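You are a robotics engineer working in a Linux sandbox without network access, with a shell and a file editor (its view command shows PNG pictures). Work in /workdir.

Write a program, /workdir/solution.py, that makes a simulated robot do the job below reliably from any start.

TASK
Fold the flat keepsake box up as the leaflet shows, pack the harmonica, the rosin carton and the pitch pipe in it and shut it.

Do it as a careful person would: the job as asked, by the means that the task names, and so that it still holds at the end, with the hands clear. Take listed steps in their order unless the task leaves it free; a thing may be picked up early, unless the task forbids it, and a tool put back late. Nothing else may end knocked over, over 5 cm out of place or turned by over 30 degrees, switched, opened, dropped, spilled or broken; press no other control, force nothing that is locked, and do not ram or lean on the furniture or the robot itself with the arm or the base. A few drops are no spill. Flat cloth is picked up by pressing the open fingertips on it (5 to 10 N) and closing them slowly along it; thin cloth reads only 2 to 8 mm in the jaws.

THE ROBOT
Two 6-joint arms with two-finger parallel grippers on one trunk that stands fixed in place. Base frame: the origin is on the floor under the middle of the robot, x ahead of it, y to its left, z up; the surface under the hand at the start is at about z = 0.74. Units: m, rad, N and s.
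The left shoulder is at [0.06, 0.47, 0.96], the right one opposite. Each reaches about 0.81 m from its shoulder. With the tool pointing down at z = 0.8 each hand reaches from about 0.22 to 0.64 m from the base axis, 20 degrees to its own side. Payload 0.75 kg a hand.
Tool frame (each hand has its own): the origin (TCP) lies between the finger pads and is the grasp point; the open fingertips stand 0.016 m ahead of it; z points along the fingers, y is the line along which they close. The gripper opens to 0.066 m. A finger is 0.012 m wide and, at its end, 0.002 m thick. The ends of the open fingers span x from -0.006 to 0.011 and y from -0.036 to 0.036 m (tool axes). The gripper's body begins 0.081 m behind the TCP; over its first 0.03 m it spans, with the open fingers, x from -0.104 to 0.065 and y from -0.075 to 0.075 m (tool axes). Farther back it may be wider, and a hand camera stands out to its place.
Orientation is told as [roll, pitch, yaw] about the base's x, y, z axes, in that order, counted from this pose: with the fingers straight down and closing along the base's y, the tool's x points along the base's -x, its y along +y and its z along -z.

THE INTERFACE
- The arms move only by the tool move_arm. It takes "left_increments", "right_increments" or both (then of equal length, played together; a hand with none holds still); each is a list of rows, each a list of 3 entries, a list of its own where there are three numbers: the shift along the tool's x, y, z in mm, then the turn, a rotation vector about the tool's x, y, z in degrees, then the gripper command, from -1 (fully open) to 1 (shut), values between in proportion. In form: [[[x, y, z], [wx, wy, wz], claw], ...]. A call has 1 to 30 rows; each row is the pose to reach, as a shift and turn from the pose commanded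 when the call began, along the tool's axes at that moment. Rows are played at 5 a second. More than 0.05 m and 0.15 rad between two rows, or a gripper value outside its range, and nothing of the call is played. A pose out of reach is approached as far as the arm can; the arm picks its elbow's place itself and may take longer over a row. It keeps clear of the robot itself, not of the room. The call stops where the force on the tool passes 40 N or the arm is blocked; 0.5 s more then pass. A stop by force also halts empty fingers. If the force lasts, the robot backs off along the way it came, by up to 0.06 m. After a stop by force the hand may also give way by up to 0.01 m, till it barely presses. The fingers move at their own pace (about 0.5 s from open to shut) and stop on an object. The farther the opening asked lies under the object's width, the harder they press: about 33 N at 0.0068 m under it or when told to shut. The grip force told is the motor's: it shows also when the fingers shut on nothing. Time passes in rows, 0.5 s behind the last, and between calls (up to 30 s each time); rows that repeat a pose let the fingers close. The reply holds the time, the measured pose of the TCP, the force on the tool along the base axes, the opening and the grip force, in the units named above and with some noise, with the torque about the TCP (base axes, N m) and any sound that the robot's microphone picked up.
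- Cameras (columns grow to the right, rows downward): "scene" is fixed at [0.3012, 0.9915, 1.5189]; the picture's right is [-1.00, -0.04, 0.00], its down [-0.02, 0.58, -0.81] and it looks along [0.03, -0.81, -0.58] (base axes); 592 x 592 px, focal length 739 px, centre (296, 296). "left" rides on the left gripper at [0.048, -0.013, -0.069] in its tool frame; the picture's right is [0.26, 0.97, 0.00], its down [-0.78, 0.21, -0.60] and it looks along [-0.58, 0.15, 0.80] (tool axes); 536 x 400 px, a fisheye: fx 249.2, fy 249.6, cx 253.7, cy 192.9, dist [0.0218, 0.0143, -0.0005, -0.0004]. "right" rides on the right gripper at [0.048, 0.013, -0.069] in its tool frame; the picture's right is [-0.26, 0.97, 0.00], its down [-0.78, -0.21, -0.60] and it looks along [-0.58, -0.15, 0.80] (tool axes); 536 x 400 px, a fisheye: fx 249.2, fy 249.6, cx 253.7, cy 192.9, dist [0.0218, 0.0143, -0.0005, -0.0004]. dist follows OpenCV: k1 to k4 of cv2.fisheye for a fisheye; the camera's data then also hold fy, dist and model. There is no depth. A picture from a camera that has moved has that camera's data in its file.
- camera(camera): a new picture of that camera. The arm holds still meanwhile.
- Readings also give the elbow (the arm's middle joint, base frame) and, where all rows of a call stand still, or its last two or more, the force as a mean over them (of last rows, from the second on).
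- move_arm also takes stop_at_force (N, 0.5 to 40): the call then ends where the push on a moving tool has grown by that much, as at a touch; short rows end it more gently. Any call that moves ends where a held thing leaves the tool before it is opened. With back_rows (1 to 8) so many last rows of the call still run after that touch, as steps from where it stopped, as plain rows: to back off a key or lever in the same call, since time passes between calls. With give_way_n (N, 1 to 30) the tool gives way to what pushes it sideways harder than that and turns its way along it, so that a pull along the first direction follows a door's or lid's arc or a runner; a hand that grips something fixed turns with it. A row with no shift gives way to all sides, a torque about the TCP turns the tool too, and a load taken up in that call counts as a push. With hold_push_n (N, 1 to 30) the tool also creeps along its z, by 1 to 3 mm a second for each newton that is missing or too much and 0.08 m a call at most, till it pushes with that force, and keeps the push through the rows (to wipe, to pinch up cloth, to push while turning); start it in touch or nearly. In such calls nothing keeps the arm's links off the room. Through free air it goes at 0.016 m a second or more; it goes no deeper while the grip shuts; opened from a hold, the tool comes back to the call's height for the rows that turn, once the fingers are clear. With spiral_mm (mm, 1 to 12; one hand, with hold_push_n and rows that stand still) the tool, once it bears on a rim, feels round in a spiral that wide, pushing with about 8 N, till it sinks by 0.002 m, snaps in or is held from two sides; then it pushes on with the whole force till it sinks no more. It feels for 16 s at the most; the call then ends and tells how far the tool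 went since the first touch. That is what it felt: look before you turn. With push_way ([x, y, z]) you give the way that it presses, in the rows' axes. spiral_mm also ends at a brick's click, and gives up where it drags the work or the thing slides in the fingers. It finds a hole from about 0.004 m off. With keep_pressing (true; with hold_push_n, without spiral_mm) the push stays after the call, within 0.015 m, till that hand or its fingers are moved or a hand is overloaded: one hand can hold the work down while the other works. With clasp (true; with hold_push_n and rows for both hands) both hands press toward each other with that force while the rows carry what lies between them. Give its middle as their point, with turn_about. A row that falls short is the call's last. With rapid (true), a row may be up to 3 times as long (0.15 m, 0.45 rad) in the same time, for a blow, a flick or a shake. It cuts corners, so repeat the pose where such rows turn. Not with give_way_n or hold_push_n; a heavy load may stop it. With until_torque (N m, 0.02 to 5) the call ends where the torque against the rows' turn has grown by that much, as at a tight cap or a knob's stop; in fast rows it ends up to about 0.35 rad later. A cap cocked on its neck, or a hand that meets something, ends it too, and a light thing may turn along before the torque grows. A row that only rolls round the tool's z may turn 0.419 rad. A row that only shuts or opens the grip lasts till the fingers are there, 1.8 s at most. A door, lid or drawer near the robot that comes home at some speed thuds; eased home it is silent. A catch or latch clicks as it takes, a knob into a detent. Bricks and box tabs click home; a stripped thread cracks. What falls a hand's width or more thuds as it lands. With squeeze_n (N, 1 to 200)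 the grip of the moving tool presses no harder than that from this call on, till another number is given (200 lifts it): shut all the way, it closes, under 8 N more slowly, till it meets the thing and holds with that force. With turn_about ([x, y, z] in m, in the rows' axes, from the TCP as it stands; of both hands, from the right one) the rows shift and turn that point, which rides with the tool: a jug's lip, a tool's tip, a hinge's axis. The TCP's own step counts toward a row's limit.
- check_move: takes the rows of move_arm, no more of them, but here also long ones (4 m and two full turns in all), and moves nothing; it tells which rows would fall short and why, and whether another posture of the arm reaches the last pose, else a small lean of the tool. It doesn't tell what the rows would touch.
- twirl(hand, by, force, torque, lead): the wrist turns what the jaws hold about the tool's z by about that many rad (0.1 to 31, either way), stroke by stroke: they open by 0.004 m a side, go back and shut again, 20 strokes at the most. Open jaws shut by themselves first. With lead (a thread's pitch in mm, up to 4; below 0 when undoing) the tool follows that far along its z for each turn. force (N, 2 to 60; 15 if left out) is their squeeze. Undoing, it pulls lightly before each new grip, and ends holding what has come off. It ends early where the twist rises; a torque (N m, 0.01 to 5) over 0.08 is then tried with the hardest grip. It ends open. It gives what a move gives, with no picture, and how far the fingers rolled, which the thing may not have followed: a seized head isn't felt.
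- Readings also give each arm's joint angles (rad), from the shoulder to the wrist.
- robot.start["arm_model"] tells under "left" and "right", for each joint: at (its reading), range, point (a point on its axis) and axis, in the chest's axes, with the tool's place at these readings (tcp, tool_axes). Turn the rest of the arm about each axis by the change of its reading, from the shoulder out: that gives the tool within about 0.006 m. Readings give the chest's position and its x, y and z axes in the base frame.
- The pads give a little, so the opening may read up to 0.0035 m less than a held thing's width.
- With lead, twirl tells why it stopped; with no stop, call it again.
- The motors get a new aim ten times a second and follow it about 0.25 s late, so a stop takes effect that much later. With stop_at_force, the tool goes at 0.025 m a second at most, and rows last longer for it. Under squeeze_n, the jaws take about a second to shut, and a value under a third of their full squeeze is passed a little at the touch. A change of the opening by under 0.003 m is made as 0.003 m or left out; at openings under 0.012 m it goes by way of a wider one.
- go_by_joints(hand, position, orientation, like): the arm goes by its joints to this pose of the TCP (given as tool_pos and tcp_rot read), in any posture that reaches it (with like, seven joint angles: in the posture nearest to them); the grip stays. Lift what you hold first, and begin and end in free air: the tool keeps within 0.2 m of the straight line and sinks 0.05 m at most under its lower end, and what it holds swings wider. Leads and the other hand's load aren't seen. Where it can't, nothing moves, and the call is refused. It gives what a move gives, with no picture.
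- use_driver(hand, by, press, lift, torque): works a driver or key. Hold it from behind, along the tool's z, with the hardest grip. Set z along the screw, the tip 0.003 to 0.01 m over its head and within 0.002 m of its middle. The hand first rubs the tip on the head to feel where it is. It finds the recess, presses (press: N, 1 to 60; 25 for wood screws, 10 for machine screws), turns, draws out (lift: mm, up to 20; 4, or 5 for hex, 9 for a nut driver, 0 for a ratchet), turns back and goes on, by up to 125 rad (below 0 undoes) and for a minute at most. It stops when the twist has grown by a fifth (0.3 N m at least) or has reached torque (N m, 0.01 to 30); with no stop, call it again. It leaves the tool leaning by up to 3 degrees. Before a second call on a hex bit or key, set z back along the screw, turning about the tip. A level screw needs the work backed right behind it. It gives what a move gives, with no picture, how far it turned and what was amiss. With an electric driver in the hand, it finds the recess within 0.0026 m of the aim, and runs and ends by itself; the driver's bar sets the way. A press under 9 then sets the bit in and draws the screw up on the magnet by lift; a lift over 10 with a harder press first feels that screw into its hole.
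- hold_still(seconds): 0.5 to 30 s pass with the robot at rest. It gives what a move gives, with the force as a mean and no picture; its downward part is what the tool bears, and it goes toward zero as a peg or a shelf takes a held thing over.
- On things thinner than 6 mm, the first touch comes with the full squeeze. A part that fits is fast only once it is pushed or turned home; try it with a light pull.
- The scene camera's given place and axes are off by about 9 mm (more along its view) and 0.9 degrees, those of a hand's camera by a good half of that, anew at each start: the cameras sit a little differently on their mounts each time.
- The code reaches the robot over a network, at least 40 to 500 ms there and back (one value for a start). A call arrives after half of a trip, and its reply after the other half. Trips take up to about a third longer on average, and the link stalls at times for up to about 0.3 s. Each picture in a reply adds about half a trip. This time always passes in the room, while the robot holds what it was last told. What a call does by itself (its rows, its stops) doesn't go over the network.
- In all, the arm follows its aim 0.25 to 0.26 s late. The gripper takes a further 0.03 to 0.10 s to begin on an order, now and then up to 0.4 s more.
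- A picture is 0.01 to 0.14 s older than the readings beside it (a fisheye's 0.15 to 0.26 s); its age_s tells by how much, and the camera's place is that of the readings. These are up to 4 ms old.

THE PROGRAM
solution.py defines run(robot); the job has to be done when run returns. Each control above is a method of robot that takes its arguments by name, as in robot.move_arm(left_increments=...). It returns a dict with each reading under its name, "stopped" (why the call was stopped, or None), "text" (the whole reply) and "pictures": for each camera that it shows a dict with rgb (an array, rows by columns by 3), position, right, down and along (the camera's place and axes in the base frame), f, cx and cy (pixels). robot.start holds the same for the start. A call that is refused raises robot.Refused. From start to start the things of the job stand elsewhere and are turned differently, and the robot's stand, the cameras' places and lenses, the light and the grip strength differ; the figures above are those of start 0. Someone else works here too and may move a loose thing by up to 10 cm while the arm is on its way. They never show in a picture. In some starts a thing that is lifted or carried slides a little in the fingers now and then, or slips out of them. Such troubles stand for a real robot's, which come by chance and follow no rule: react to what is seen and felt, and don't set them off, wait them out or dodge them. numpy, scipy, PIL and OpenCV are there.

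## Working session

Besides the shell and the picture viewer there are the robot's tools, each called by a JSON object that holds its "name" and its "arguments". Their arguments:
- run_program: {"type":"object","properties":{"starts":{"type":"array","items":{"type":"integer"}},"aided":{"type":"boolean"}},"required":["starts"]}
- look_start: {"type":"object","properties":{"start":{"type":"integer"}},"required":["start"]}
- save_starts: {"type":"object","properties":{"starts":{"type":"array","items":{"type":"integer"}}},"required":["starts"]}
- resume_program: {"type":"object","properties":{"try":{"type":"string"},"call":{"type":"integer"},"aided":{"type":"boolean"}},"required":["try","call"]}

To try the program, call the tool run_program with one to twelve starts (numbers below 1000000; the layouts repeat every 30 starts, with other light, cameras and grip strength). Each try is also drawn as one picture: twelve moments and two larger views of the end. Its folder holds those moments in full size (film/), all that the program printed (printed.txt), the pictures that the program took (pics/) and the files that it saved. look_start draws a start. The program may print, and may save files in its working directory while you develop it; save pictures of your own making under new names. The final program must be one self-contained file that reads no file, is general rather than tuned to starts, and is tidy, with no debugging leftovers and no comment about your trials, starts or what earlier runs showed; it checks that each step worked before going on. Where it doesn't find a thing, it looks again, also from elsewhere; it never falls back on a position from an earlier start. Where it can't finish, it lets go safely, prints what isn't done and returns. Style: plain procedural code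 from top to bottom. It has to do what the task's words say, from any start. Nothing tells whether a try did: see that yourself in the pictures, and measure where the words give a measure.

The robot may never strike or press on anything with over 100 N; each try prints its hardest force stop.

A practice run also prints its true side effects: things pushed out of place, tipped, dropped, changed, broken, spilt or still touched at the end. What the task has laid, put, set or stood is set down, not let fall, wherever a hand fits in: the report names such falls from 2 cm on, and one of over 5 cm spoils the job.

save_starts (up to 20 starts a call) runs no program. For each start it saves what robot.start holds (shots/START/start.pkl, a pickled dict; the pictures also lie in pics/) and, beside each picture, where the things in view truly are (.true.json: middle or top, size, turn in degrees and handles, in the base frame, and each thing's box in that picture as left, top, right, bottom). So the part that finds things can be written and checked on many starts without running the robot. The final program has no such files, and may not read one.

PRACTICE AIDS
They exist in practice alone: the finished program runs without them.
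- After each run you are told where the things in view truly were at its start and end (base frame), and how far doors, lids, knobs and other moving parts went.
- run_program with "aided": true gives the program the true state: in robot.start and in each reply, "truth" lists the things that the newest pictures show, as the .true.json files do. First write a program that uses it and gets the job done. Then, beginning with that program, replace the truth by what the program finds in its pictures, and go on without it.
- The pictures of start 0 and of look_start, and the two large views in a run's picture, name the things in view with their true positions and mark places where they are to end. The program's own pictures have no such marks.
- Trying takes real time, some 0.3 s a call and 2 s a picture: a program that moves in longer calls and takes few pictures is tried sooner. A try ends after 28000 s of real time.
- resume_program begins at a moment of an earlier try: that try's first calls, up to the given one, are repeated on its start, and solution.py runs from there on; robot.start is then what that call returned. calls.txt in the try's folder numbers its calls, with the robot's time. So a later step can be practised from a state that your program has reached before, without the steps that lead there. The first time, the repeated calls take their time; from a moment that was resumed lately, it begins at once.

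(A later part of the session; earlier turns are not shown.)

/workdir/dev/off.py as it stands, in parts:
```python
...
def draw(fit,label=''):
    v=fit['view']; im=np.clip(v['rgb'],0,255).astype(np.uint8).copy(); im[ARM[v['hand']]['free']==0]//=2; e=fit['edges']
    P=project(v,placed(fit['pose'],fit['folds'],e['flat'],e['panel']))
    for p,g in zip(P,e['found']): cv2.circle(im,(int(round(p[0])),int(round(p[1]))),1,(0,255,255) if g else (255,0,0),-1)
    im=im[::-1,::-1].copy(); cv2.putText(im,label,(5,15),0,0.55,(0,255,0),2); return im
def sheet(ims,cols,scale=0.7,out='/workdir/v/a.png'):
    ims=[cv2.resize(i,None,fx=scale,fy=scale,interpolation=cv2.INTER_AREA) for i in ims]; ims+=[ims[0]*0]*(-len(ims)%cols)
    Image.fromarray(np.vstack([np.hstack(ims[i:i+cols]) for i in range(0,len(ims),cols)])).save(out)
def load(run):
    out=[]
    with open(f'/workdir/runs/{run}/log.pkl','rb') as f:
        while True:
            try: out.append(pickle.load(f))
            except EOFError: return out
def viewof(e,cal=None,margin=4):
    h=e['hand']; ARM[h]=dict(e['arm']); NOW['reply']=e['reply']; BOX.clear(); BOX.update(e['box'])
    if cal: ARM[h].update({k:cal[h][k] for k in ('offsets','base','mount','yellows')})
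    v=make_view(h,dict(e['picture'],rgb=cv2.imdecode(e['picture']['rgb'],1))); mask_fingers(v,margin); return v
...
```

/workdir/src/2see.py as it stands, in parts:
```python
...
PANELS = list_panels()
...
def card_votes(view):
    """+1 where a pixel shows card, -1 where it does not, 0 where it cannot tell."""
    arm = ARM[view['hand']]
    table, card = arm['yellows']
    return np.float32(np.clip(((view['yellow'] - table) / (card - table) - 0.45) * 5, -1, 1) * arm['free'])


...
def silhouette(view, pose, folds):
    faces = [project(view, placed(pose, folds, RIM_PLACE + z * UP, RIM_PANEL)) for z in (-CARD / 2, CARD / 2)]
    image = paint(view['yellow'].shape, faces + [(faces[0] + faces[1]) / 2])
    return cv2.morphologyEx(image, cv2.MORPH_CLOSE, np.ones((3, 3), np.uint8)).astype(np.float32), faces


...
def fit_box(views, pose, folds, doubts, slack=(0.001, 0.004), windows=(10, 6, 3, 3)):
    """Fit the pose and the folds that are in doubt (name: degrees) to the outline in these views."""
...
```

View /workdir/start0/pics/000_scene.png

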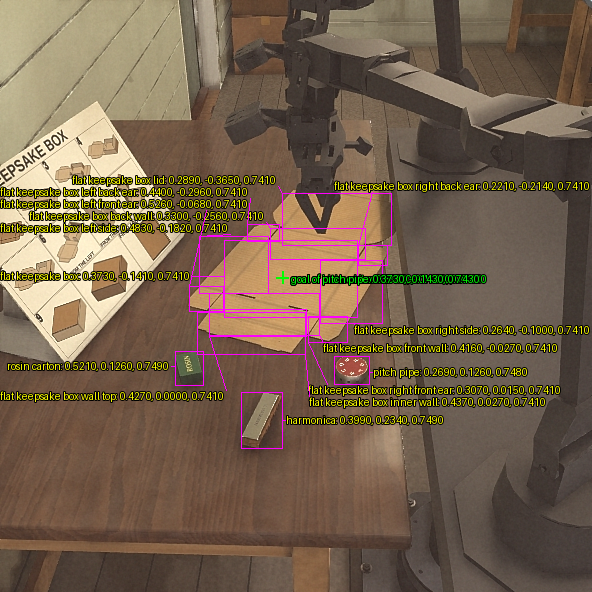

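```bash
cd /workdir; ls runs/065_start7 | head -30; cut -c1-230 runs/065_start7/notes.txt | head -150
```

```text
calls.txt
ck_calibrate.pkl
ck_ears.pkl
ck_far.pkl
ck_near.pkl
ck_room.pkl
film
film.png
log.pkl
notes.txt
pics
printed.txt
solution.py
[79 113s 106s] fit arms [0.2 0.5 0.3 0.5 0.4 0.4 0.4 0.2 0.4 0.3 0.2 0.2 0.2 0.1 0.2 0.3 0.5 0.2] [ -9.634  -7.14   13.96   41.91  -11.133  28.428   0.248   0.104   2.352  -0.027  -0.125   0.587   1.493   0.363  -3.161   3.077  -2
  -5.712  -4.996  -0.609]
[79 113s 106s] CHECKPOINT calibrate
[94 135s 130s] survey harmonica 0.7752641 [0.627 0.097 0.74 ]
[94 135s 130s] survey rosin carton 0.82040733 [0.549 0.073 0.74 ]
[94 135s 130s] survey pitch pipe 0.6730529 [0.663 0.229 0.74 ]
[98 143s 140s] look 0.94 [ 0.467 -0.233 -2.011] [-2.05  -4.003 -0.011] 
[98 143s 140s] CHECKPOINT room
[108 159s 161s] look 0.94 [ 0.368 -0.183 -1.877] [-2.245 -2.249  0.123] 
[118 173s 178s] look 0.94 [ 0.353 -0.175 -1.193] [-1.414 -2.224 -0.193] 
[131 191s 202s] stroke far side rest 0 behind 9 lean 15 w 52 reached 0/150 SLIP  true 2.600
[140 209s 219s] look 0.98 [ 0.35  -0.176 -1.5  ] [-2.699 -2.846 -0.5  ] farS=2~1.6/3 farFE=1~2.0/0 farBE=-1~2.0/0
[158 234s 252s] stroke far side rest 2 behind 8 lean 39 w 48 reached 0/150 SLIP  true 42.300
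[167 252s 271s] look 0.97 [ 0.344 -0.176 -2.839] [-2.336 -2.516 -0.839] farS=18~1.5/18 farFE=1~1.9/0 farBE=-1~2.1/0
[185 279s 309s] stroke far side rest 18 behind 10 lean 50 w 46 reached 0/150   true 66.100
[194 297s 328s] look 0.97 [ 0.333 -0.177 -5.068] [-2.192 -2.69  -0.068] farS=33~1.1/33 farFE=1~1.6/0 farBE=0~2.2/0
[217 327s 372s] stroke far side rest 33 behind 15 lean 50 w 9 reached 0/150   true 137.100
[226 345s 391s] look 0.95 [ 0.329 -0.177 -5.282] [-1.55  -2.251 -0.282] farS=71~0.9/73 farFE=1~1.7/-1 farBE=3~1.9/-1
[237 366s 411s] look 0.93 [ 0.357 -0.171  0.313] [-2.14  -3.261 -0.687] 
[257 393s 452s] stroke far side rest 72 behind 41 lean 50 w 22 reached 152/150   true 147.300
[266 411s 469s] look 0.89 [ 0.351 -0.171  0.559] [-5.559 -2.085 -0.441] farS=77~0.5/82 farBE=-2~1.8/-10 farFE=-1~1.0/-10
   ODD 285 ['stopped in row 3 (right hand): the held thing left the tool; the commanded pose is now the measured one'] [[-0.7, 0.5, 0.5], [-1.2, -0.5, 3.6]]
[287 442s 507s] stroke far side rest 77 behind 45 lean 50 w 18 reached 162/162   true 158.400
[296 460s 525s] look 0.70 [ 0.35  -0.172  0.392] [-2.978 -3.193 -0.608] farS=87~1.0/89 farFE=-2~1.4/-33 farBE=-1~2.2/-33
[296 460s 525s] CHECKPOINT far
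[307 479s 550s] look 0.82 [ 0.407 -0.233 -0.606] [-3.845 -3.549 -0.606] 
[328 507s 588s] stroke near side rest 0 behind 9 lean 50 w 49 reached 0/150   true 56.100
[337 525s 611s] look 0.92 [ 0.409 -0.232 -0.334] [-2.383 -3.503 -0.334] nearS=27~1.3/26 nearFE=1~1.9/0 nearBE=-0~2.3/0
[359 556s 656s] stroke near side rest 27 behind 13 lean 50 w 5 reached 0/150   true 129.900
[368 574s 674s] look 0.91 [ 0.414 -0.231  0.854] [-2.505 -4.019 -0.146] nearS=67~0.7/69 nearFE=3~1.9/0 nearBE=4~2.1/0
[390 604s 728s] stroke near side rest 67 behind 37 lean 50 w 19 reached 152/150   true 145.800
[399 622s 755s] look 0.84 [ 0.417 -0.231  0.776] [-0.458 -4.098 -1.224] nearS=80~0.9/83 nearFE=-4~1.1/-12 nearBE=-1~2.3/-12
   ODD 419 ['stopped in row 3 (right hand): the held thing left the tool; the commanded pose is now the measured one'] [[0.1, -0.4, 0.3], [2.5, 0.6, 2.2]]
   ODD 420 ['stopped in row 1 (right hand): the held thing left the tool; the commanded pose is now the measured one'] [[0.0, -0.1, 0.3], [9.1, 3.2, 2.9]]
   ODD 421 ['stopped in row 3 (right hand): the force on the tool passed its limit at 40 N (the readings are from after the stop); the commanded pose is now the measured one'] [[0.5, -0.9, -0.4], [6.9, 2.2, 2.7]]
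[421 653s 809s] stroke near side rest 80 behind 46 lean 50 w 23 reached 155/157  OVER true 151.500
[430 671s 830s] look 0.79 [ 0.413 -0.232  1.846] [-3.593 -3.979 -0.154] nearS=86~0.9/88 nearFE=-0~1.6/-22 nearBE=-5~4.7/-22
[430 671s 830s] CHECKPOINT near
[441 691s 855s] look 0.80 [ 0.375 -0.259  0.254] [-3.593 -5.053 -0.746] nearBE=-5~4.0/-22
[455 721s 892s] ear far back ear w 0.0
[461 735s 914s] ear near back ear w 2.0
[463 745s 934s]    bent 151.000 [2.882 9.052 2.72 ]
[470 761s 963s] crimp near back ear w 7.3 172.000
[476 773s 988s] ear near front ear w 2.0
[478 784s 1012s]    bent 152.800 [-1.912  4.674  1.326]
[484 797s 1036s] ear far front ear w 3.0
[486 807s 1060s]    bent -19.900 [-10.267  -2.918 -19.431]
[495 827s 1097s] look 0.92 [ 0.375 -0.254 -0.284] [-2.754  0.124 -0.284] farFE=97~10.0/-20 farBE=-20~1.3/-22
[498 835s 1107s] look 0.80 [ 0.375 -0.256  0.259] [-3.43  -1.732  0.259] farFE=97~4.0/-20 nearFE=86~6.0/79 nearBE=119~10.0/96
[512 862s 1149s] ear far back ear w 2.0
[514 872s 1178s]    bent 152.400 [-0.671 -3.425  1.104]
[521 888s 1218s] crimp far back ear w 7.9 172.000
[530 906s 1249s] look 0.78 [ 0.377 -0.253  0.058] [-1.917 -0.493 -0.942] farFE=79~10.0/-20 farBE=116~10.0/96 nearFE=86~4.0/79 nearBE=119~4.0/96
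[533 914s 1257s] look 0.83 [ 0.377 -0.255  0.647] [-2.364 -1.595 -0.353] farFE=79~4.0/-20 farBE=116~4.0/96 nearFE=88~6.0/79 nearBE=118~9.4/96
[533 914s 1257s] CHECKPOINT ears
[555 946s 1306s] stroke inner wall rest 0 behind 7 lean 47 w 56 reached 0/62   true -0.500
[564 964s 1325s] look 0.89 [ 0.379 -0.261  2.06 ] [-4.233 -3.152 -0.94 ] innerW=6~2.7/0 farFE=79~4.0/-20 farBE=116~4.0/96 nearFE=87~3.9/79 nearBE=118~4.0/96
[584 994s 1361s] stroke inner wall rest 6 behind 7 lean 47 w 55 reached 0/62   true 4.300
[593 1013s 1378s] look 0.88 [ 0.38  -0.263  2.905] [-3.876 -4.082 -1.095] innerW=11~2.4/4 farFE=79~4.0/-20 farBE=116~4.0/96 nearFE=87~3.8/79 nearBE=118~4.0/96
[613 1042s 1411s] stroke inner wall rest 11 behind 8 lean 47 w 56 reached 0/62   true 5.400
[622 1062s 1429s] look 0.91 [ 0.382 -0.262  3.175] [-3.837 -3.961 -0.825] innerW=12~2.3/5 farFE=79~4.0/-20 farBE=116~4.0/96 nearFE=87~3.8/79 nearBE=118~4.0/96
[642 1091s 1461s] stroke inner wall rest 12 behind 8 lean 47 w 56 reached 0/62   true 6.200
[651 1110s 1478s] look 0.89 [ 0.384 -0.263  3.882] [-3.933 -3.925 -1.118] innerW=13~2.3/6 farFE=79~4.0/-20 farBE=116~4.0/96 nearFE=87~3.9/79 nearBE=118~4.0/96
[671 1139s 1511s] stroke inner wall rest 13 behind 8 lean 47 w 56 reached 0/62   true 7.500
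[680 1158s 1528s] look 0.89 [ 0.384 -0.263  3.956] [-4.585 -3.66  -1.044] innerW=15~2.3/8 farFE=79~4.0/-20 farBE=116~4.0/96 nearFE=86~3.8/79 nearBE=118~4.0/96
[697 1185s 1557s] stroke inner wall rest 15 behind 8 lean 47 w 55 reached 0/62   true 8.900
[706 1204s 1573s] look 0.91 [ 0.384 -0.263  4.082] [-4.801 -4.487 -0.918] innerW=15~2.2/9 farFE=79~4.0/-20 farBE=116~4.0/96 nearFE=86~3.9/79 nearBE=118~4.0/96
[724 1232s 1603s] stroke inner wall rest 15 behind 9 lean 47 w 57 reached 0/62   true 10.600
[733 1251s 1619s] look 0.90 [ 0.386 -0.263  4.385] [-3.844 -2.918 -0.615] innerW=18~2.2/11 farFE=79~4.0/-20 farBE=116~4.0/96 nearFE=86~3.8/79 nearBE=118~4.0/96
[744 1270s 1636s] look 0.71 [ 0.316 -0.156  0.14 ] [-3.654 -0.785  0.14 ] innerW=20~1.9/11 farS=85~1.2/90 farFE=79~4.0/-20 farBE=116~4.0/96 nearFE=86~4.0/79 nearBE=118~4.0/96
[757 1291s 1656s]    roll [ 7. 33.] [2.0, 12.8, 28.5] [-0.072 -1.239  2.84 ] w 0.0
[758 1292s 1657s]    roll [20. 47.] [18.9, 16.4, 33.4] [ 1.626 -1.785  3.073] w 0.0
[759 1293s 1659s]    roll [36. 47.] [36.1, 15.3, 30.4] [2.387 0.875 0.637] w 8.6
[760 1295s 1661s]    roll [52. 47.] [56.9, 12.5, 25.5] [ 1.323 -1.22   3.366] w 19.8
[761 1296s 1663s]    roll [68. 47.] [73.4, 12.4, 25.5] [-1.153 -1.906  0.467] w 30.7
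[762 1297s 1664s]    roll [85. 47.] [85.5, 14.4, 28.2] [-0.48  -0.285  1.093] w 42.6
[763 1298s 1666s]    roll [90. 59.] [89.2, 22.8, 34.2] [-0.013 -0.257  1.297] w 46.2
[764 1299s 1668s]    roll [90. 77.] [88.3, 33.3, 37.0] [-0.144 -0.725  5.13 ] w 52.8
[765 1300s 1669s]    roll [90. 95.] [86.2, 56.5, 39.2] [-0.232 -0.445 -0.071] w 56.4
[766 1302s 1672s]    roll [ 90. 113.] [86.4, 69.2, 51.9] [-0.299  2.561 -5.041] w 50.8
[767 1303s 1673s]    roll [ 90. 131.] [87.5, 73.1, 69.1] [-1.192  3.773 -6.627] w 41.6
[768 1304s 1675s]    roll [ 90. 149.] [88.1, 74.5, 80.9] [-2.15   1.121 -5.453] w 30.4
[769 1306s 1677s]    roll [ 90. 167.] [88.9, 76.1, 93.6] [-2.968  0.205 -6.317] w 20.5
[770 1307s 1680s]    roll [ 90 180] [89.7, 69.8, 107.5] [-4.798 -1.582 -5.662] w 12.5
[771 1309s 1683s] rolled w 8.3 [90.0, 70.5, 109.7] [-15.802  93.121  13.304]
[781 1327s 1717s]    seat 8 [-0.5 -5.8  4.5] [61.403 89.971 51.332] [90.1, 68.0, 112.0]
[782 1328s 1719s]    seat 14 [-1.3 -6.4  4. ] [60.562 87.193 47.196] [90.1, 68.0, 112.0]
[783 1329s 1722s]    seat 20 [-1.  -3.7  5. ] [57.655 83.134 39.248] [90.1, 68.0, 112.0]
[784 1331s 1724s]    seat 26 [ 2.5 -0.3  4.8] [54.016 81.065 30.6  ] [90.1, 68.0, 112.0]
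[785 1332s 1727s]    seat 32 [-2.9 -2.5  3.3] [52.03  77.057 22.582] [90.1, 68.0, 112.0]
[786 1333s 1729s]    seat 38 [1.8 1.2 2.9] [51.832 71.576 14.581] [90.1, 68.0, 112.0]
[787 1334s 1732s]    seat 44 [1.1 1.7 5.4] [50.685 66.026  9.2  ] [90.1, 68.0, 112.0]
[787 1334s 1732s]    seat 44 [1.1 1.7 5.4] [50.685 66.026  9.2  ] [90.1, 68.0, 112.0]
[788 1335s 1734s]    open [1.3 0.4 4.3] [52.603 63.383  7.801] [79.4, 46.1, 77.2]
[800 1358s 1761s] look 0.82 [ 0.324 -0.138  3.241] [ 2.532  0.513 -0.759] frontW=41~2.6/45 top=89~1.9/34 innerW=90~2.0/58 farFE=90~4.0/-30 farBE=116~4.0/95 nearS=84~1.0/88 nearFE=90~4.0/85 nearBE=118~4.0/95
[807 1375s 1774s] look 0.87 [ 0.32  -0.137  3.99 ] [-1.428  1.74  -0.01 ] frontW=48~2.1/45 innerW=51~2.7/58 farFE=90~4.0/-30 farBE=116~4.0/95 nearS=84~0.6/88 nearFE=90~4.0/85 nearBE=118~4.0/95
[818 1395s 1790s] look 0.73 [ 0.316 -0.153  0.128] [-5.936  0.415  0.128] innerW=51~2.0/58 farS=80~1.4/88 farFE=90~4.0/-30 farBE=116~4.0/95 nearFE=90~4.0/84 nearBE=118~3.8/95
[831 1415s 1813s]    roll [ 53. 102.] [47.6, 39.4, 65.5] [-2.179  0.173  0.47 ] w 49.8
[832 1416s 1814s]    roll [ 66. 116.] [58.8, 44.9, 74.6] [-1.429  1.212 -0.549] w 49.8
[833 1418s 1816s]    roll [ 72. 116.] [64.7, 45.0, 74.6] [-0.84   0.134 -0.628] w 49.8
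[834 1419s 1818s]    roll [ 77. 116.] [67.6, 45.3, 74.3] [0.105 0.12  0.322] w 49.8
[835 1420s 1819s]    roll [ 83. 116.] [69.7, 44.8, 73.8] [ 1.073 -0.011  2.615] w 50.2
[836 1422s 1822s]    roll [ 88. 116.] [77.2, 33.5, 82.0] [1.151 0.159 3.84 ] w 50.5
[837 1423s 1824s]    roll [ 90. 128.] [79.4, 24.0, 90.9] [ 0.839 -1.131 11.077] w 48.5
[838 1424s 1826s]    roll [ 90. 146.] [81.3, 18.5, 95.7] [ 1.054 -5.515 19.155] w 46.9
[839 1425s 1828s]    roll [ 90. 164.] [83.2, 13.0, 100.4] [  0.667 -10.957  25.696] w 45.9
[840 1426s 1830s]    roll [ 90 180] [84.6, 6.7, 106.1] [  0.09  -16.367  29.954] w 46.2
[841 1433s 1840s] rolled w 43.6 [83.9, 6.7, 108.5] [-9.522 78.336 49.006]
[853 1456s 1864s] look 0.79 [ 0.321 -0.161 -0.375] [-0.056  2.555 -0.375] frontW=53~2.2/52 top=90~2.0/28 innerW=90~2.0/66 farFE=90~4.0/-31 farBE=116~4.0/95 nearBE=118~4.0/95
[860 1473s 1876s] look 0.87 [ 0.321 -0.162 -0.108] [ 0.337  1.692 -0.108] frontW=54~2.2/52 top=38~2.0/28 innerW=55~2.7/66 farFE=90~4.0/-31 farBE=116~4.0/95 nearS=83~0.6/88 nearBE=118~4.0/95
[872 1494s 1898s]    roll [ 61. 106.] [58.9, 33.1, 74.0] [-0.286 -0.532  0.361] w 50.2
[873 1495s 1900s]    roll [ 74. 120.] [68.2, 37.7, 81.6] [-0.117 -0.283  2.494] w 50.2
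[874 1496s 1901s]    roll [ 78. 120.] [69.5, 37.8, 81.5] [ 1.193 -1.616  3.173] w 50.2
[875 1497s 1903s]    roll [ 81. 120.] [71.6, 38.0, 81.9] [ 1.244 -1.487  3.337] w 50.2
[876 1499s 1905s]    roll [ 85. 120.] [71.9, 38.2, 83.4] [ 1.924 -1.09   3.262] w 50.5
[877 1500s 1909s]    roll [ 89. 120.] [73.4, 28.7, 93.7] [2.192 1.049 3.328] w 47.5
[878 1502s 1911s]    roll [ 90. 132.] [76.2, 14.5, 108.8] [ 2.123 -1.173  6.038] w 44.9
[879 1503s 1913s]    roll [ 90. 150.] [77.1, 13.3, 110.5] [ 1.921 -5.754  7.916] w 43.6
[880 1504s 1915s]    roll [ 90. 168.] [78.5, 11.1, 113.5] [ 0.269 -9.701  9.53 ] w 42.9
[881 1505s 1918s]    roll [ 90 180] [80.2, 5.4, 119.7] [ -2.973 -11.453  10.302] w 42.6
[882 1506s 1920s] rolled w 42.6 [80.3, 6.1, 119.2] [-13.3    82.107  29.613]
[894 1528s 1943s] look 0.80 [ 0.317 -0.171 -0.951] [ 0.171  5.475 -0.951] frontW=48~3.0/44 top=90~2.0/20 innerW=90~2.0/66 farFE=90~4.0/-33 farBE=116~4.0/95 nearFE=90~4.0/85 nearBE=118~4.0/95
[901 1545s 1955s] look 0.81 [ 0.316 -0.175 -0.754] [-0.966  0.727 -0.754] frontW=45~2.2/44 top=38~2.0/20 innerW=46~2.9/66 farFE=90~4.0/-33 farBE=116~4.0/95 nearFE=90~2.7/85 nearBE=118~4.0/95
[912 1565s 1975s] look 0.78 [ 0.314 -0.161  1.641] [-3.577  0.706 -0.359] top=37~2.0/20 innerW=46~2.0/66 farS=84~1.2/89 farFE=90~4.0/-33 farBE=116~4.0/95 nearFE=90~4.0/84 nearBE=118~4.0/95
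[925 1586s 1995s]    roll [50. 97.] [45.8, 27.1, 71.8] [-2.577  0.079  0.834] w 49.8
[926 1587s 1997s]    roll [ 63. 111.] [56.1, 34.0, 82.6] [-1.625  1.291 -1.381] w 49.8
[927 1588s 1998s]    roll [ 69. 111.] [60.8, 34.0, 82.4] [-1.124  1.791 -0.334] w 49.8
[928 1589s 2000s]    roll [ 76. 111.] [66.7, 34.0, 82.4] [-0.486  1.244 -0.315] w 50.2
[929 1591s 2001s]    roll [ 82. 111.] [70.5, 34.4, 82.3] [-0.048  0.275  0.633] w 50.2
[930 1592s 2003s]    roll [ 88. 111.] [75.6, 34.4, 83.3] [0.513 1.158 0.559] w 50.5
[931 1593s 2006s]    roll [ 90. 123.] [78.8, 20.1, 97.1] [ 0.265 -0.376  7.869] w 47.5
[932 1595s 2008s]    roll [ 90. 141.] [80.9, 11.3, 105.4] [ 0.708 -4.172 16.055] w 44.9
[933 1596s 2010s]    roll [ 90. 159.] [82.2, 7.9, 108.6] [ 0.596 -9.108 22.699] w 44.2
[934 1597s 2012s]    roll [ 90. 177.] [83.7, 4.5, 111.6] [  0.473 -14.432  27.499] w 44.9
[935 1598s 2013s]    roll [ 90 180] [84.0, 4.5, 111.6] [  0.4   -15.533  27.784] w 44.6
[936 1604s 2023s] rolled w 41.9 [84.2, 5.4, 112.7] [-10.52   78.656  46.988]
[948 1627s 2047s] look 0.78 [ 0.316 -0.165  2.132] [ 1.543  1.982 -0.868] frontW=53~2.1/52 top=90~2.0/26 innerW=90~2.0/71 farFE=90~4.0/-32 farBE=116~4.0/95 nearBE=118~4.0/95
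[955 1644s 2061s] look 0.79 [ 0.312 -0.166  2.718] [-2.133  0.502 -0.282] frontW=54~2.4/52 top=38~2.0/26 innerW=57~2.7/71 farFE=90~4.0/-32 farBE=116~4.0/95 nearBE=118~4.0/95
[967 1664s 2084s]    roll [ 61. 108.] [59.4, 31.6, 79.8] [-0.531  2.053 -2.02 ] w 50.2
[968 1666s 2086s]    roll [ 74. 122.] [68.1, 34.3, 86.4] [0.681 0.831 2.416] w 50.2
[969 1667s 2088s]    roll [ 77. 122.] [69.2, 34.3, 86.6] [1.546 0.635 3.302] w 50.2
[970 1668s 2089s]    roll [ 81. 122.] [69.6, 34.3, 86.6] [ 2.628 -0.18   4.542] w 50.2
[971 1669s 2091s]    roll [ 85. 122.] [65.1, 33.9, 86.8] [2.623 0.244 1.798] w 50.5
[972 1671s 2094s]    roll [ 89. 122.] [55.4, 26.2, 73.6] [ 1.826  6.055 -5.043] w 45.5
[973 1672s 2096s]    roll [ 90. 134.] [51.3, 14.1, 98.5] [ 5.078 11.047 -9.685] w 42.2
[974 1673s 2098s]    roll [ 90. 152.] [54.9, 17.5, 100.8] [ 8.644  9.722 -9.66 ] w 41.9
[975 1674s 2101s]    roll [ 90. 170.] [61.2, 19.4, 101.3] [ 7.806  5.297 -8.11 ] w 41.6
[976 1675s 2104s]    roll [ 90 180] [63.8, 18.9, 101.6] [ 6.285  2.794 -6.696] w 41.6
[977 1677s 2106s] rolled w 41.6 [64.0, 18.8, 101.5] [-3.953 96.491 12.91 ]
[989 1697s 2129s] look 0.64 [ 0.311 -0.15   3.117] [-0.421 -1.121 -0.883] frontW=33~3.7/43 top=90~2.0/18 innerW=90~2.0/59 farFE=90~4.0/-31 farBE=116~4.0/95 nearFE=90~4.0/84 nearBE=118~4.0/95
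```

```bash
cd /workdir; for s in 3 9 12 24 29; do echo == $s; grep -E "look|stroke|CHECK|Error" runs/065_start$s/notes.txt | cut -c1-150 | head -24; done; cat dev/layouts.py | head -30
```

```text
== 3
[79 116s 103s] CHECKPOINT calibrate
[98 146s 134s] look 0.94 [ 0.393 -0.155  5.765] [-0.78  -2.156 -0.235] 
[98 146s 134s] CHECKPOINT room
[108 161s 152s] look 0.95 [ 0.35  -0.171  6.41 ] [-0.894 -0.917 -0.59 ] 
[118 175s 168s] look 0.94 [ 0.343 -0.172  5.795] [-0.687 -1.686 -0.205] 
[128 189s 184s] look 0.94 [ 0.345 -0.171  5.711] [-0.084 -1.051 -0.289] 
[138 204s 197s] look 0.94 [ 0.346 -0.17   5.552] [ 0.324 -1.341 -0.448] 
[148 218s 211s] look 0.94 [ 0.341 -0.168  5.398] [-0.441 -1.192 -0.602] 
[158 232s 224s] look 0.94 [ 0.352 -0.173  4.5  ] [-0.847 -0.577 -0.5  ] 
    raise RuntimeError('the box could not be moved into place')
RuntimeError: the box could not be moved into place
== 9
[79 112s 108s] CHECKPOINT calibrate
[98 140s 139s] look 0.93 [ 0.27  -0.166  3.856] [ 3.797 -0.289 -0.144] 
[98 140s 139s] CHECKPOINT room
[108 155s 159s] look 0.94 [ 0.292 -0.166  2.201] [ 4.244 -2.2    0.201] 
[111 158s 162s] look 0.92 [ 0.292 -0.165  2.145] [ 4.028 -1.386  0.145] 
[121 173s 181s] look 0.93 [ 0.309 -0.166  0.738] [ 4.204 -0.904 -0.262] 
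[131 187s 197s] look 0.94 [ 0.336 -0.167 -1.113] [ 3.983 -0.674 -0.113] 
[145 207s 219s] stroke far side rest 0 behind 9 lean 15 w 47 reached 0/150 SLIP  true 0.100
[154 225s 237s] look 0.96 [ 0.334 -0.169 -1.152] [ 4.232 -2.514 -0.152] farS=-0~1.5/0 farFE=1~1.9/0 farBE=-2~1.9/0
[168 245s 260s] stroke far side rest 0 behind 9 lean 15 w 50 reached 0/150 SLIP  true 0.100
[177 263s 280s] look 0.97 [ 0.332 -0.169 -1.175] [ 4.468 -1.767 -0.175] farS=-0~1.5/0 farFE=1~1.9/0 farBE=-1~1.8/0
[190 282s 307s] stroke far side rest 0 behind 9 lean 15 w 50 reached 0/150 SLIP  true 0.300
[199 301s 327s] look 0.97 [ 0.331 -0.17  -1.16 ] [ 4.174 -2.55  -0.16 ] farS=-0~1.5/0 farFE=1~1.9/0 farBE=-2~1.9/0
[213 321s 355s] stroke far side rest 0 behind 9 lean 21 w 45 reached 0/150 SLIP  true 3.100
[222 339s 381s] look 0.97 [ 0.328 -0.17  -1.555] [ 3.676 -2.127 -0.555] farS=3~1.5/3 farFE=1~1.9/0 farBE=-2~1.9/0
[232 354s 398s] look 0.94 [ 0.33  -0.169 -1.659] [ 4.034 -1.038  0.341] 
[249 378s 438s] stroke far side rest 3 behind 8 lean 39 w 48 reached 0/150 SLIP  true 42.000
[258 397s 456s] look 0.97 [ 0.321 -0.169 -3.558] [ 3.894 -2.46   0.442] farS=19~1.4/19 farFE=1~1.8/0 farBE=-1~2.0/0
[268 411s 473s] look 0.94 [ 0.343 -0.17  -5.16 ] [ 4.244 -1.709 -0.16 ] 
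[288 440s 515s] stroke far side rest 19 behind 10 lean 50 w 48 reached 0/150   true 72.300
[297 458s 533s] look 0.97 [ 0.335 -0.171 -6.766] [ 3.882 -2.378  0.234] farS=39~1.0/38 farFE=1~1.4/0 farBE=1~2.1/0
[307 473s 551s] look 0.94 [ 0.35  -0.168 -7.703] [ 4.284 -1.453  0.297] 
[317 487s 569s] look 0.94 [ 0.356 -0.171 -8.098] [ 4.944 -0.111 -0.098] 
[327 502s 586s] look 0.94 [ 0.354 -0.167 -7.972] [ 4.252 -1.9    0.028] 
== 12
[79 113s 107s] CHECKPOINT calibrate
[98 144s 139s] look 0.91 [ 0.309 -0.049 34.222] [-1.306 -2.294  0.222] 
[98 144s 139s] CHECKPOINT room
[108 160s 160s] look 0.14 [ 0.386 -0.174 17.08 ] [ 44.343 -15.386 -15.92 ] 
[111 163s 164s] look 0.95 [ 0.341 -0.161 32.894] [-0.947 -1.866 -0.106] 
[121 179s 183s] look 0.13 [ 0.385 -0.183 16.864] [ 45.649 -15.711 -16.136] 
[124 182s 187s] look 0.94 [ 0.339 -0.169 32.714] [-0.101 -1.784 -0.286] 
[134 199s 206s] look 0.13 [ 0.379 -0.187 16.872] [ 43.2   -16.695 -16.128] 
[137 202s 209s] look 0.94 [ 0.335 -0.173 32.712] [-0.945 -2.663 -0.288] 
[147 218s 226s] look 0.13 [ 0.38  -0.188 16.598] [ 46.036 -16.178 -15.402] 
[150 221s 229s] look 0.94 [ 0.333 -0.174 32.043] [-0.985 -2.121  0.043] 
[160 237s 245s] look 0.12 [ 0.379 -0.189 16.128] [ 45.824 -16.164 -15.872] 
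[163 240s 247s] look 0.94 [ 0.333 -0.175 31.655] [-0.456 -2.255 -0.345] 
[173 256s 267s] look 0.12 [ 0.362 -0.184 20.487] [ 31.422 -10.854 -10.513] 
[176 259s 270s] look 0.93 [ 0.33  -0.176 31.182] [-0.515 -2.723  0.182] 
    raise RuntimeError('the box could not be moved into place')
RuntimeError: the box could not be moved into place
== 24
[79 131s 120s] CHECKPOINT calibrate
[140 268s 273s] look 0.92 [  0.409  -0.255 -30.309] [4.901 5.117 0.691] 
[140 268s 273s] CHECKPOINT room
[150 287s 302s] look 0.14 [  0.379  -0.186 -18.594] [-7.467 10.824 11.406] 
[153 291s 305s] look 0.94 [  0.391  -0.191 -30.028] [ 5.48   5.661 -0.028] 
[163 310s 327s] look 0.15 [  0.371  -0.177 -18.324] [-8.945 10.957 11.676] 
[166 313s 331s] look 0.95 [  0.385  -0.183 -29.388] [5.199 5.144 0.612] 
[176 332s 350s] look 0.16 [  0.371  -0.175 -18.471] [-8.411 10.9   11.529] 
[179 336s 353s] look 0.95 [  0.384  -0.182 -29.276] [4.927 3.922 0.724] 
[189 355s 374s] look 0.15 [  0.368  -0.173 -18.481] [-7.256 11.652 10.519] 
[192 358s 379s] look 0.95 [  0.379  -0.18  -29.008] [ 4.499  4.546 -0.008] 
[202 377s 401s] look 0.17 [  0.369  -0.168 -18.058] [-4.625 15.631 10.942] 
[205 381s 404s] look 0.95 [  0.379  -0.18  -28.819] [5.283 4.42  0.181] 
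[215 400s 423s] look 0.14 [  0.368  -0.17  -18.112] [-4.925 13.359 10.888] 
[218 403s 427s] look 0.95 [  0.378  -0.179 -28.755] [4.9   3.967 0.245] 
    raise RuntimeError('the box could not be moved into place')
RuntimeError: the box could not be moved into place
== 29
[79 119s 111s] CHECKPOINT calibrate
[131 219s 214s] look 0.90 [  0.395  -0.223 -30.65 ] [-0.576  1.387  0.35 ] 
[131 219s 214s] CHECKPOINT room
[141 236s 233s] look 0.17 [  0.373  -0.175 -18.387] [-13.005   7.534  10.613] 
[144 239s 238s] look 0.94 [  0.387  -0.181 -29.362] [ 0.64   1.688 -0.362] 
[154 256s 255s] look 0.15 [  0.367  -0.169 -17.946] [-11.192  10.201  10.054] 
[157 259s 259s] look 0.93 [  0.379  -0.177 -28.359] [ 0.889  1.862 -0.359] 
[167 277s 280s] look 0.16 [  0.361  -0.166 -17.081] [-10.637  10.944  10.919] 
[170 280s 284s] look 0.93 [  0.373  -0.176 -27.668] [0.742 1.234 0.332] 
[180 298s 302s] look 0.16 [  0.359  -0.162 -16.483] [-9.49  14.018 10.517] 
[183 301s 307s] look 0.93 [  0.369  -0.174 -27.348] [ 0.54   1.59  -0.348] 
[193 318s 328s] look 0.17 [  0.344  -0.162 -15.885] [-9.835 12.699 10.115] 
[196 322s 333s] look 0.94 [  0.355  -0.174 -26.022] [ 1.018  1.123 -0.022] 
[206 339s 355s] look 0.18 [  0.35   -0.164 -16.161] [-9.583 11.719  9.839] 
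[209 342s 359s] look 0.93 [  0.36   -0.175 -25.944] [-0.212  1.037  0.056] 
    raise RuntimeError('the box could not be moved into place')
RuntimeError: the box could not be moved into place
import json,numpy as np,cv2
S=1000
im=np.full((1250,800,3),255,np.uint8)
f=lambda x,y:(int((0.9-x)*0+ (x-0.1)*S),int((0.55-y)*S))
def rectp(c,s,yaw):
    a=np.radians(yaw);R=np.array([[np.cos(a),-np.sin(a)],[np.sin(a),np.cos(a)]])
    return np.array([np.array(c[:2])+R@[i*s[0]/2,j*s[1]/2] for i,j in((1,1),(1,-1),(-1,-1),(-1,1))])
for x in np.arange(0.1,0.9,0.1): cv2.line(im,f(x,.55),f(x,-.7),(220,220,220)); cv2.putText(im,'%.1f'%x,f(x,.53),0,0.4,0)
for y in np.arange(-.7,.55,0.1): cv2.line(im,f(.1,y),f(.9,y),(220,220,220)); cv2.putText(im,'%.1f'%y,f(.1,y),0,0.4,0)
for n in range(30):
    T={t['name']:t for c in('scene','left','right') for t in json.load(open(f'shots/{n}/pics/000_{c}.true.json'))['things']}
    for k,col in(('harmonica',(200,0,0)),('rosin carton',(0,160,0)),('pitch pipe',(0,0,220)),('box leaflet',(0,0,0))):
        if k not in T: print(n,'no',k); continue
        t=T[k]; P=rectp(t['centre'],t['size'],t['yaw'])
        if k=='box leaflet':
            i=np.argsort(P[:,0])[:2]; cv2.line(im,f(*P[i[0]]),f(*P[i[1]]),col,1,cv2.LINE_AA); cv2.putText(im,str(n),f(*P[i[np.argmin(P[i,1])]]),0,0.35,col)
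            b=T['flat keepsake box']; print(n,'box',b['centre'][:2],(b['yaw']%360)-180,'tent',np.round(P[i],2).tolist(),[x for x in T if 'keepsake' not in x and x not in('harmonica','rosin carton','pitch pipe','box leaflet')])
        else: cv2.polylines(im,[np.array([f(*p) for p in P])],True,col,1,cv2.LINE_AA)
    cv2.circle(im,f(*T['flat keepsake box']['centre'][:2]),3,(0,140,200),-1)
for y in(.47,-.47): cv2.circle(im,f(.06,y),590,(200,0,200),1)
cv2.imwrite('v/a.png',cv2.resize(im,None,fx=0.75,fy=0.75,interpolation=cv2.INTER_AREA))
```

```bash
cd /workdir; sed -n 96,112p runs/065_start9/calls.txt | cut -c1-260; ls runs/065_start9/film; grep -n "def drag" -A25 dev/prim.py dev/lib2.py | head -60
```

```text
96 139.7 s move_arm
97 140.7 s move_arm
98 140.8 s camera
99 143.3 s move_arm
100 144.3 s move_arm
101 145.3 s move_arm
102 146.7 s move_arm
103 148.1 s move_arm
104 150.3 s move_arm
105 152.3 s move_arm
106 154.7 s move_arm
107 155.7 s move_arm
108 155.8 s camera
109 157.3 s move_arm
110 158.2 s move_arm
111 158.3 s camera
112 161.1 s move_arm
00_0s.png
01_24s.png
02_54s.png
03_78s.png
04_104s.png
05_133s.png
06_177s.png
07_224s.png
08_278s.png
09_358s.png
10_444s.png
11_545s.png
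dev/prim.py:7:def drag(h,c1,th1,at=(0,-0.04),N=16):
dev/prim.py-8-    B,th=frame(); R=lambda t: down(rot('z',t)@[0,1,0]); P=B(*at,0.003)
dev/prim.py-9-    travel(h,P+[0,0,0.06],R(th),-1); go(h,P+[0,0,0.012],free=True); settle(h,1); go(h,P,step=0.004); press(h,N)
dev/prim.py-10-    P0=tippos(h); P1=np.r_[c1,0.743]+rot('z',th1)@[*at,0]+(P0-P)*[1,1,0]; d=P1-P; L=np.linalg.norm(d); n=int(max(L/0.012,abs(th1-th)/3,2))+1
dev/prim.py-11-    F=-EZ*N+d/L*0.35*N
dev/prim.py-12-    play({h:[(P+d*k-R(th+(th1-th)*k)@TIP,R(th+(th1-th)*k),-1,F) for k in np.linspace(0,1,n+1)]}); show(h,'drag'); print(angles())
dev/prim.py-13-    liftoff(h); print(angles(snap(h)))
dev/prim.py-14-sn=lambda a: np.sin(np.radians(a)); cs=lambda a: np.cos(np.radians(a))
dev/prim.py-15-def solve(h,p,R):
dev/prim.py-16-    a=S[h]; m=a['m']; d=p-R[:,2]*0.2-m['pt'][0]
dev/prim.py-17-    for q6 in (0,2,-2):
dev/prim.py-18-        q,ok=ik(m,p-a['base'],R,[np.arctan2(d[1],d[0])*m['ax'][0][2]+m['at'][0]-np.arctan2(*(m['tcp']-m['pt'][0])[1::-1])*m['ax'][0][2],0.5,1.3,0,1.3,q6])
dev/prim.py-19-        q[5]=(q[5]+np.pi)%(2*np.pi)-np.pi; q,ok=ik(m,p-a['base'],R,q)
dev/prim.py-20-        if ok and q[4]>0.1 and abs(q[3])<2: return q
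dev/prim.py-21-    raise Exception('no solution %s %s %s'%(h,p*1000,q))
dev/prim.py-22-def travel(h,p,R,g=None,tip=TIP,clear=0.83):
dev/prim.py-23-    a=S[h]; g=a['g'] if g is None else g; p=np.array(p,float); here=tippos(h,tip); z=max(clear,here[2],p[2])
dev/prim.py-24-    rows=path(h,[(np.r_[here[:2],z],None)],a['g'],tip); q0=ik(a['m'],rows[-1][0]-a['base'],rows[-1][1],a['qd']+a['dq'])[0]; top=np.r_[p[:2],z]; q1=solve(h,top-R@tip,R)
dev/prim.py-25-    n=int(np.abs((q1-q0)*[1.5,1.5,1.5,1,1,1]).max()/0.12)+1
dev/prim.py-26-    for k in np.arange(1,n+1)/n:
dev/prim.py-27-        pp,RR,_=fk(a['m'],q0+(q1-q0)*k); pp=pp+a['base']; pp[2]=max(pp[2],z-(RR@tip)[2]); rows.append((pp,RR,g))
dev/prim.py-28-    rows+=[(x-R@tip,RR,g) for x,RR,g in line((top,R),(p,R),g)]
dev/prim.py-29-    return play({h:rows},True)
dev/prim.py-30-def bear(h,rows,T=27,**kw):
dev/prim.py-31-    a=S[h]; r=play({h:[(p,R,g,F-EZ*a['N'],at) for p,R,g,F,at in rows]},**kw)
dev/prim.py-32-    if r['stopped'] and 'force' in r['stopped']: a['hit']=True
```

```bash
cd /workdir; cat > /tmp/a.py <<'E'
exec(open('dev/off.py').read())
L=load('065_start7'); print([ (e['n'],e['tag']) for e in L][-75:-30])
ims=[]
for e in L:
    if e['n'] in (263,266,293,296,495,498):
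        v=viewof(e); tr=e['truth']; b=tr['flat keepsake box']
        folds={k:tr[k]['now'] for k in PANELS if k in tr and 'now' in tr[k]}; folds['floor']=0
        pose=np.r_[b['centre'][:2],b['yaw']%360-180]
        f=fit_box([v],pose+[-.0025,-.003,0],folds,{})
        print(e['n'],f['share'],f['pose']-pose,{k:round(x) for k,x in folds.items() if abs(x)>1})
        ims.append(draw(f,str(e['n'])))
sheet(ims,3,1.0)
E
python3 /tmp/a.py
```

```text
[(73, 'calibrate'), (76, 'calibrate'), (79, 'calibrate'), (82, 'room'), (85, 'room'), (88, 'room'), (91, 'room'), (94, 'room'), (98, 'room'), (108, 'far'), (118, 'far'), (136, 'far'), (140, 'far'), (163, 'far'), (167, 'far'), (190, 'far'), (194, 'far'), (222, 'far'), (226, 'far'), (237, 'far'), (262, 'far'), (266, 'far'), (292, 'far'), (296, 'far'), (307, 'near'), (333, 'near'), (337, 'near'), (364, 'near'), (368, 'near'), (395, 'near'), (399, 'near'), (426, 'near'), (430, 'near'), (441, 'ears'), (495, 'ears'), (498, 'ears'), (530, 'ears'), (533, 'ears'), (561, 'front'), (564, 'front'), (590, 'front'), (593, 'front'), (619, 'front'), (622, 'front'), (648, 'front')]
266 0.9444444444444444 [-0.   -0.   -0.84] {'far side': 82, 'far front ear': -10, 'far back ear': -10}
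296 0.8695652173913043 [-0.   -0.   -0.78] {'far side': 89, 'far front ear': -33, 'far back ear': -33}
495 0.8995215311004785 [-0.   -0.   -0.07] {'front wall': 3, 'far side': 88, 'far front ear': -20, 'far back ear': -22, 'near side': 87, 'near front ear': 79, 'near back ear': 96}
498 0.8855421686746988 [-0.   -0.    0.08] {'front wall': 3, 'far side': 88, 'far front ear': -20, 'far back ear': -22, 'near side': 87, 'near front ear': 79, 'near back ear': 96}
```

View /workdir/v/a.png

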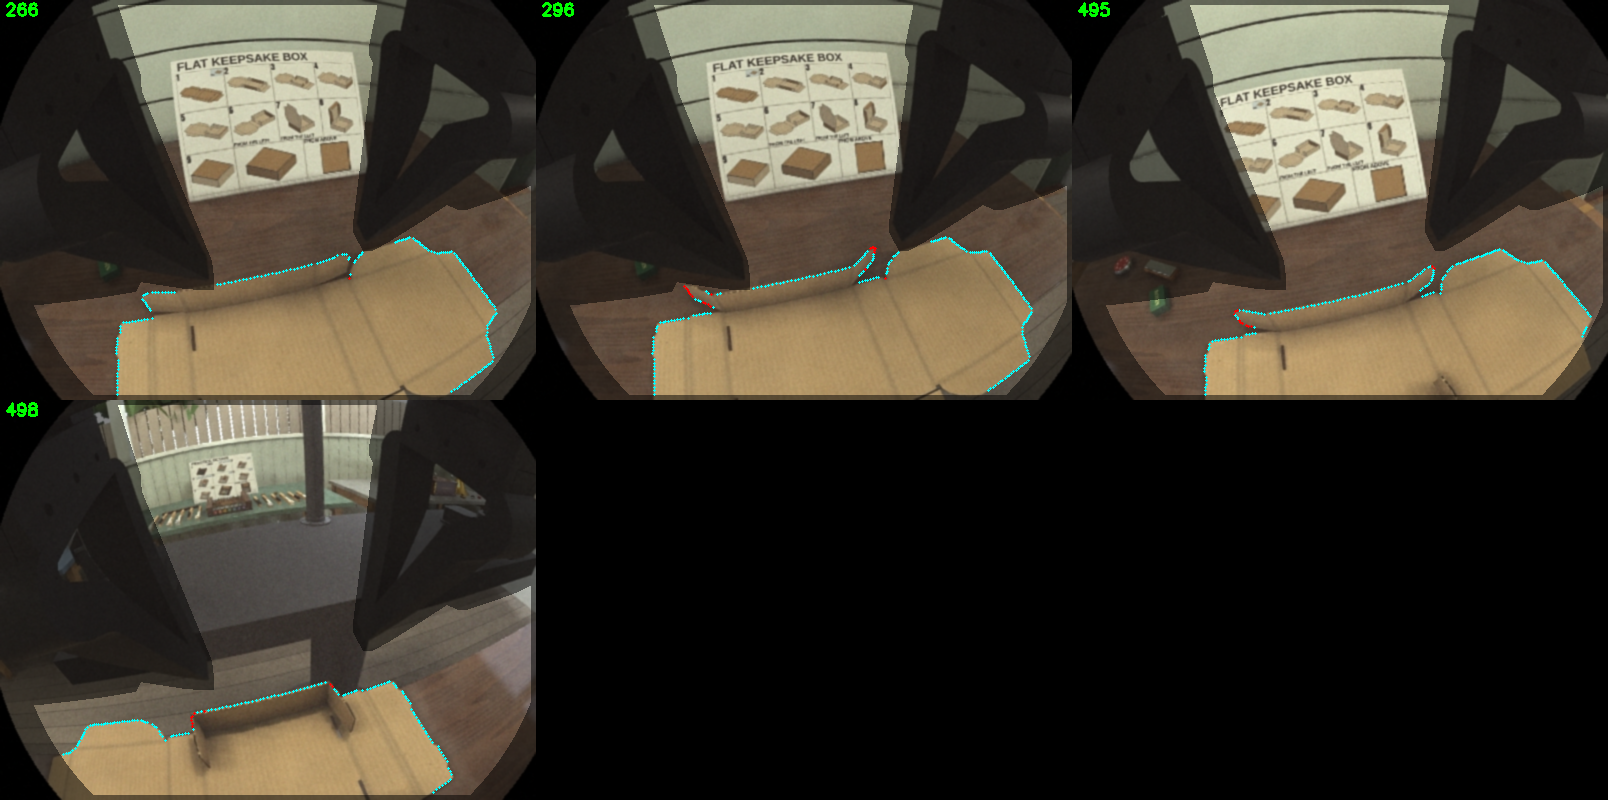

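```bash
cd /workdir; cat > /tmp/a.py <<'E'
exec(open('dev/off.py').read())
L=load('065_start7')
ims=[]
for e in L:
    if e['n'] in (262,292,296,495,498,426):
        v=viewof(e); tr=e['truth']; b=tr['flat keepsake box']
        folds={k:tr[k]['now'] for k in PANELS if k in tr and 'now' in tr[k]}; folds['floor']=0
        pose=np.r_[b['centre'][:2],b['yaw']%360-180]
        f=fit_box([v],pose+[-.0025,-.003,0],folds,{})
        vo=card_votes(v)
        for name in PANELS:
            if 'ear' in name and (name.startswith('far')==(e['n'] not in (498,426))):
                s=np.array([(vo*silhouette(f['view'],f['pose'],dict(folds,**{name:a}))[0]).sum() for a in range(-45,121,15)])
                print(e['n'],name,round(folds[name]),(s-s.max()).round().astype(int))
        ims.append(np.repeat(((vo+1)*127).astype(np.uint8)[::-1,::-1,None],3,2))
sheet(ims,3,0.9)
E
python3 /tmp/a.py
```

```text
262 far front ear -10 [-553 -430 -178    0  -10  -10  -10  -10  -10  -10  -10  -10]
262 far back ear -10 [-577 -468 -169    0   -6   -6   -6   -6   -6   -6   -6   -6]
292 far front ear -33 [-274    0 -111  -22  -14  -14  -14  -14  -14  -14  -14  -14]
292 far back ear -33 [-477 -261 -103  -12    0    0    0    0    0    0    0    0]
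296 far front ear -33 [   0 -121 -404 -482 -386 -218 -132  -91  -59  -35  -25  -23]
296 far back ear -33 [ -41  -11 -284 -392 -304 -212 -116  -72  -42  -26   -9    0]
426 near side 88 [-5661 -6587 -7079 -7319 -7252 -6640 -5229 -3111  -677   -75   -24     0]
426 near wing 0 [ -400  -183   -67     0  -115  -420  -861 -1350 -1870 -1897 -1907 -1922]
426 near front ear -22 [-471 -155    0 -128 -123 -123 -123 -123 -123 -123 -123 -123]
426 near back ear -22 [-571 -318    0  -32  -33  -33  -33  -33  -33  -33  -33  -33]
495 far front ear -20 [-165    0  -45 -252 -263 -154 -108  -89  -79  -72  -71  -73]
495 far back ear -22 [-219    0  -39 -230 -232 -215 -166 -146 -139 -133 -140 -155]
498 near side 87 [-1343  -618  -980 -1695 -2208 -2406 -2317 -1881 -1058     0  -967 -1075]
498 near wing 0 [-1046  -619  -242     0  -179  -285  -318  -297  -435  -777 -1189 -1612]
498 near front ear 79 [-275 -400 -538 -559 -453 -271 -140  -71  -16    0  -24  -22]
498 near back ear 96 [-279 -457 -615 -652 -503 -369 -244 -160 -100  -55  -12    0]
```

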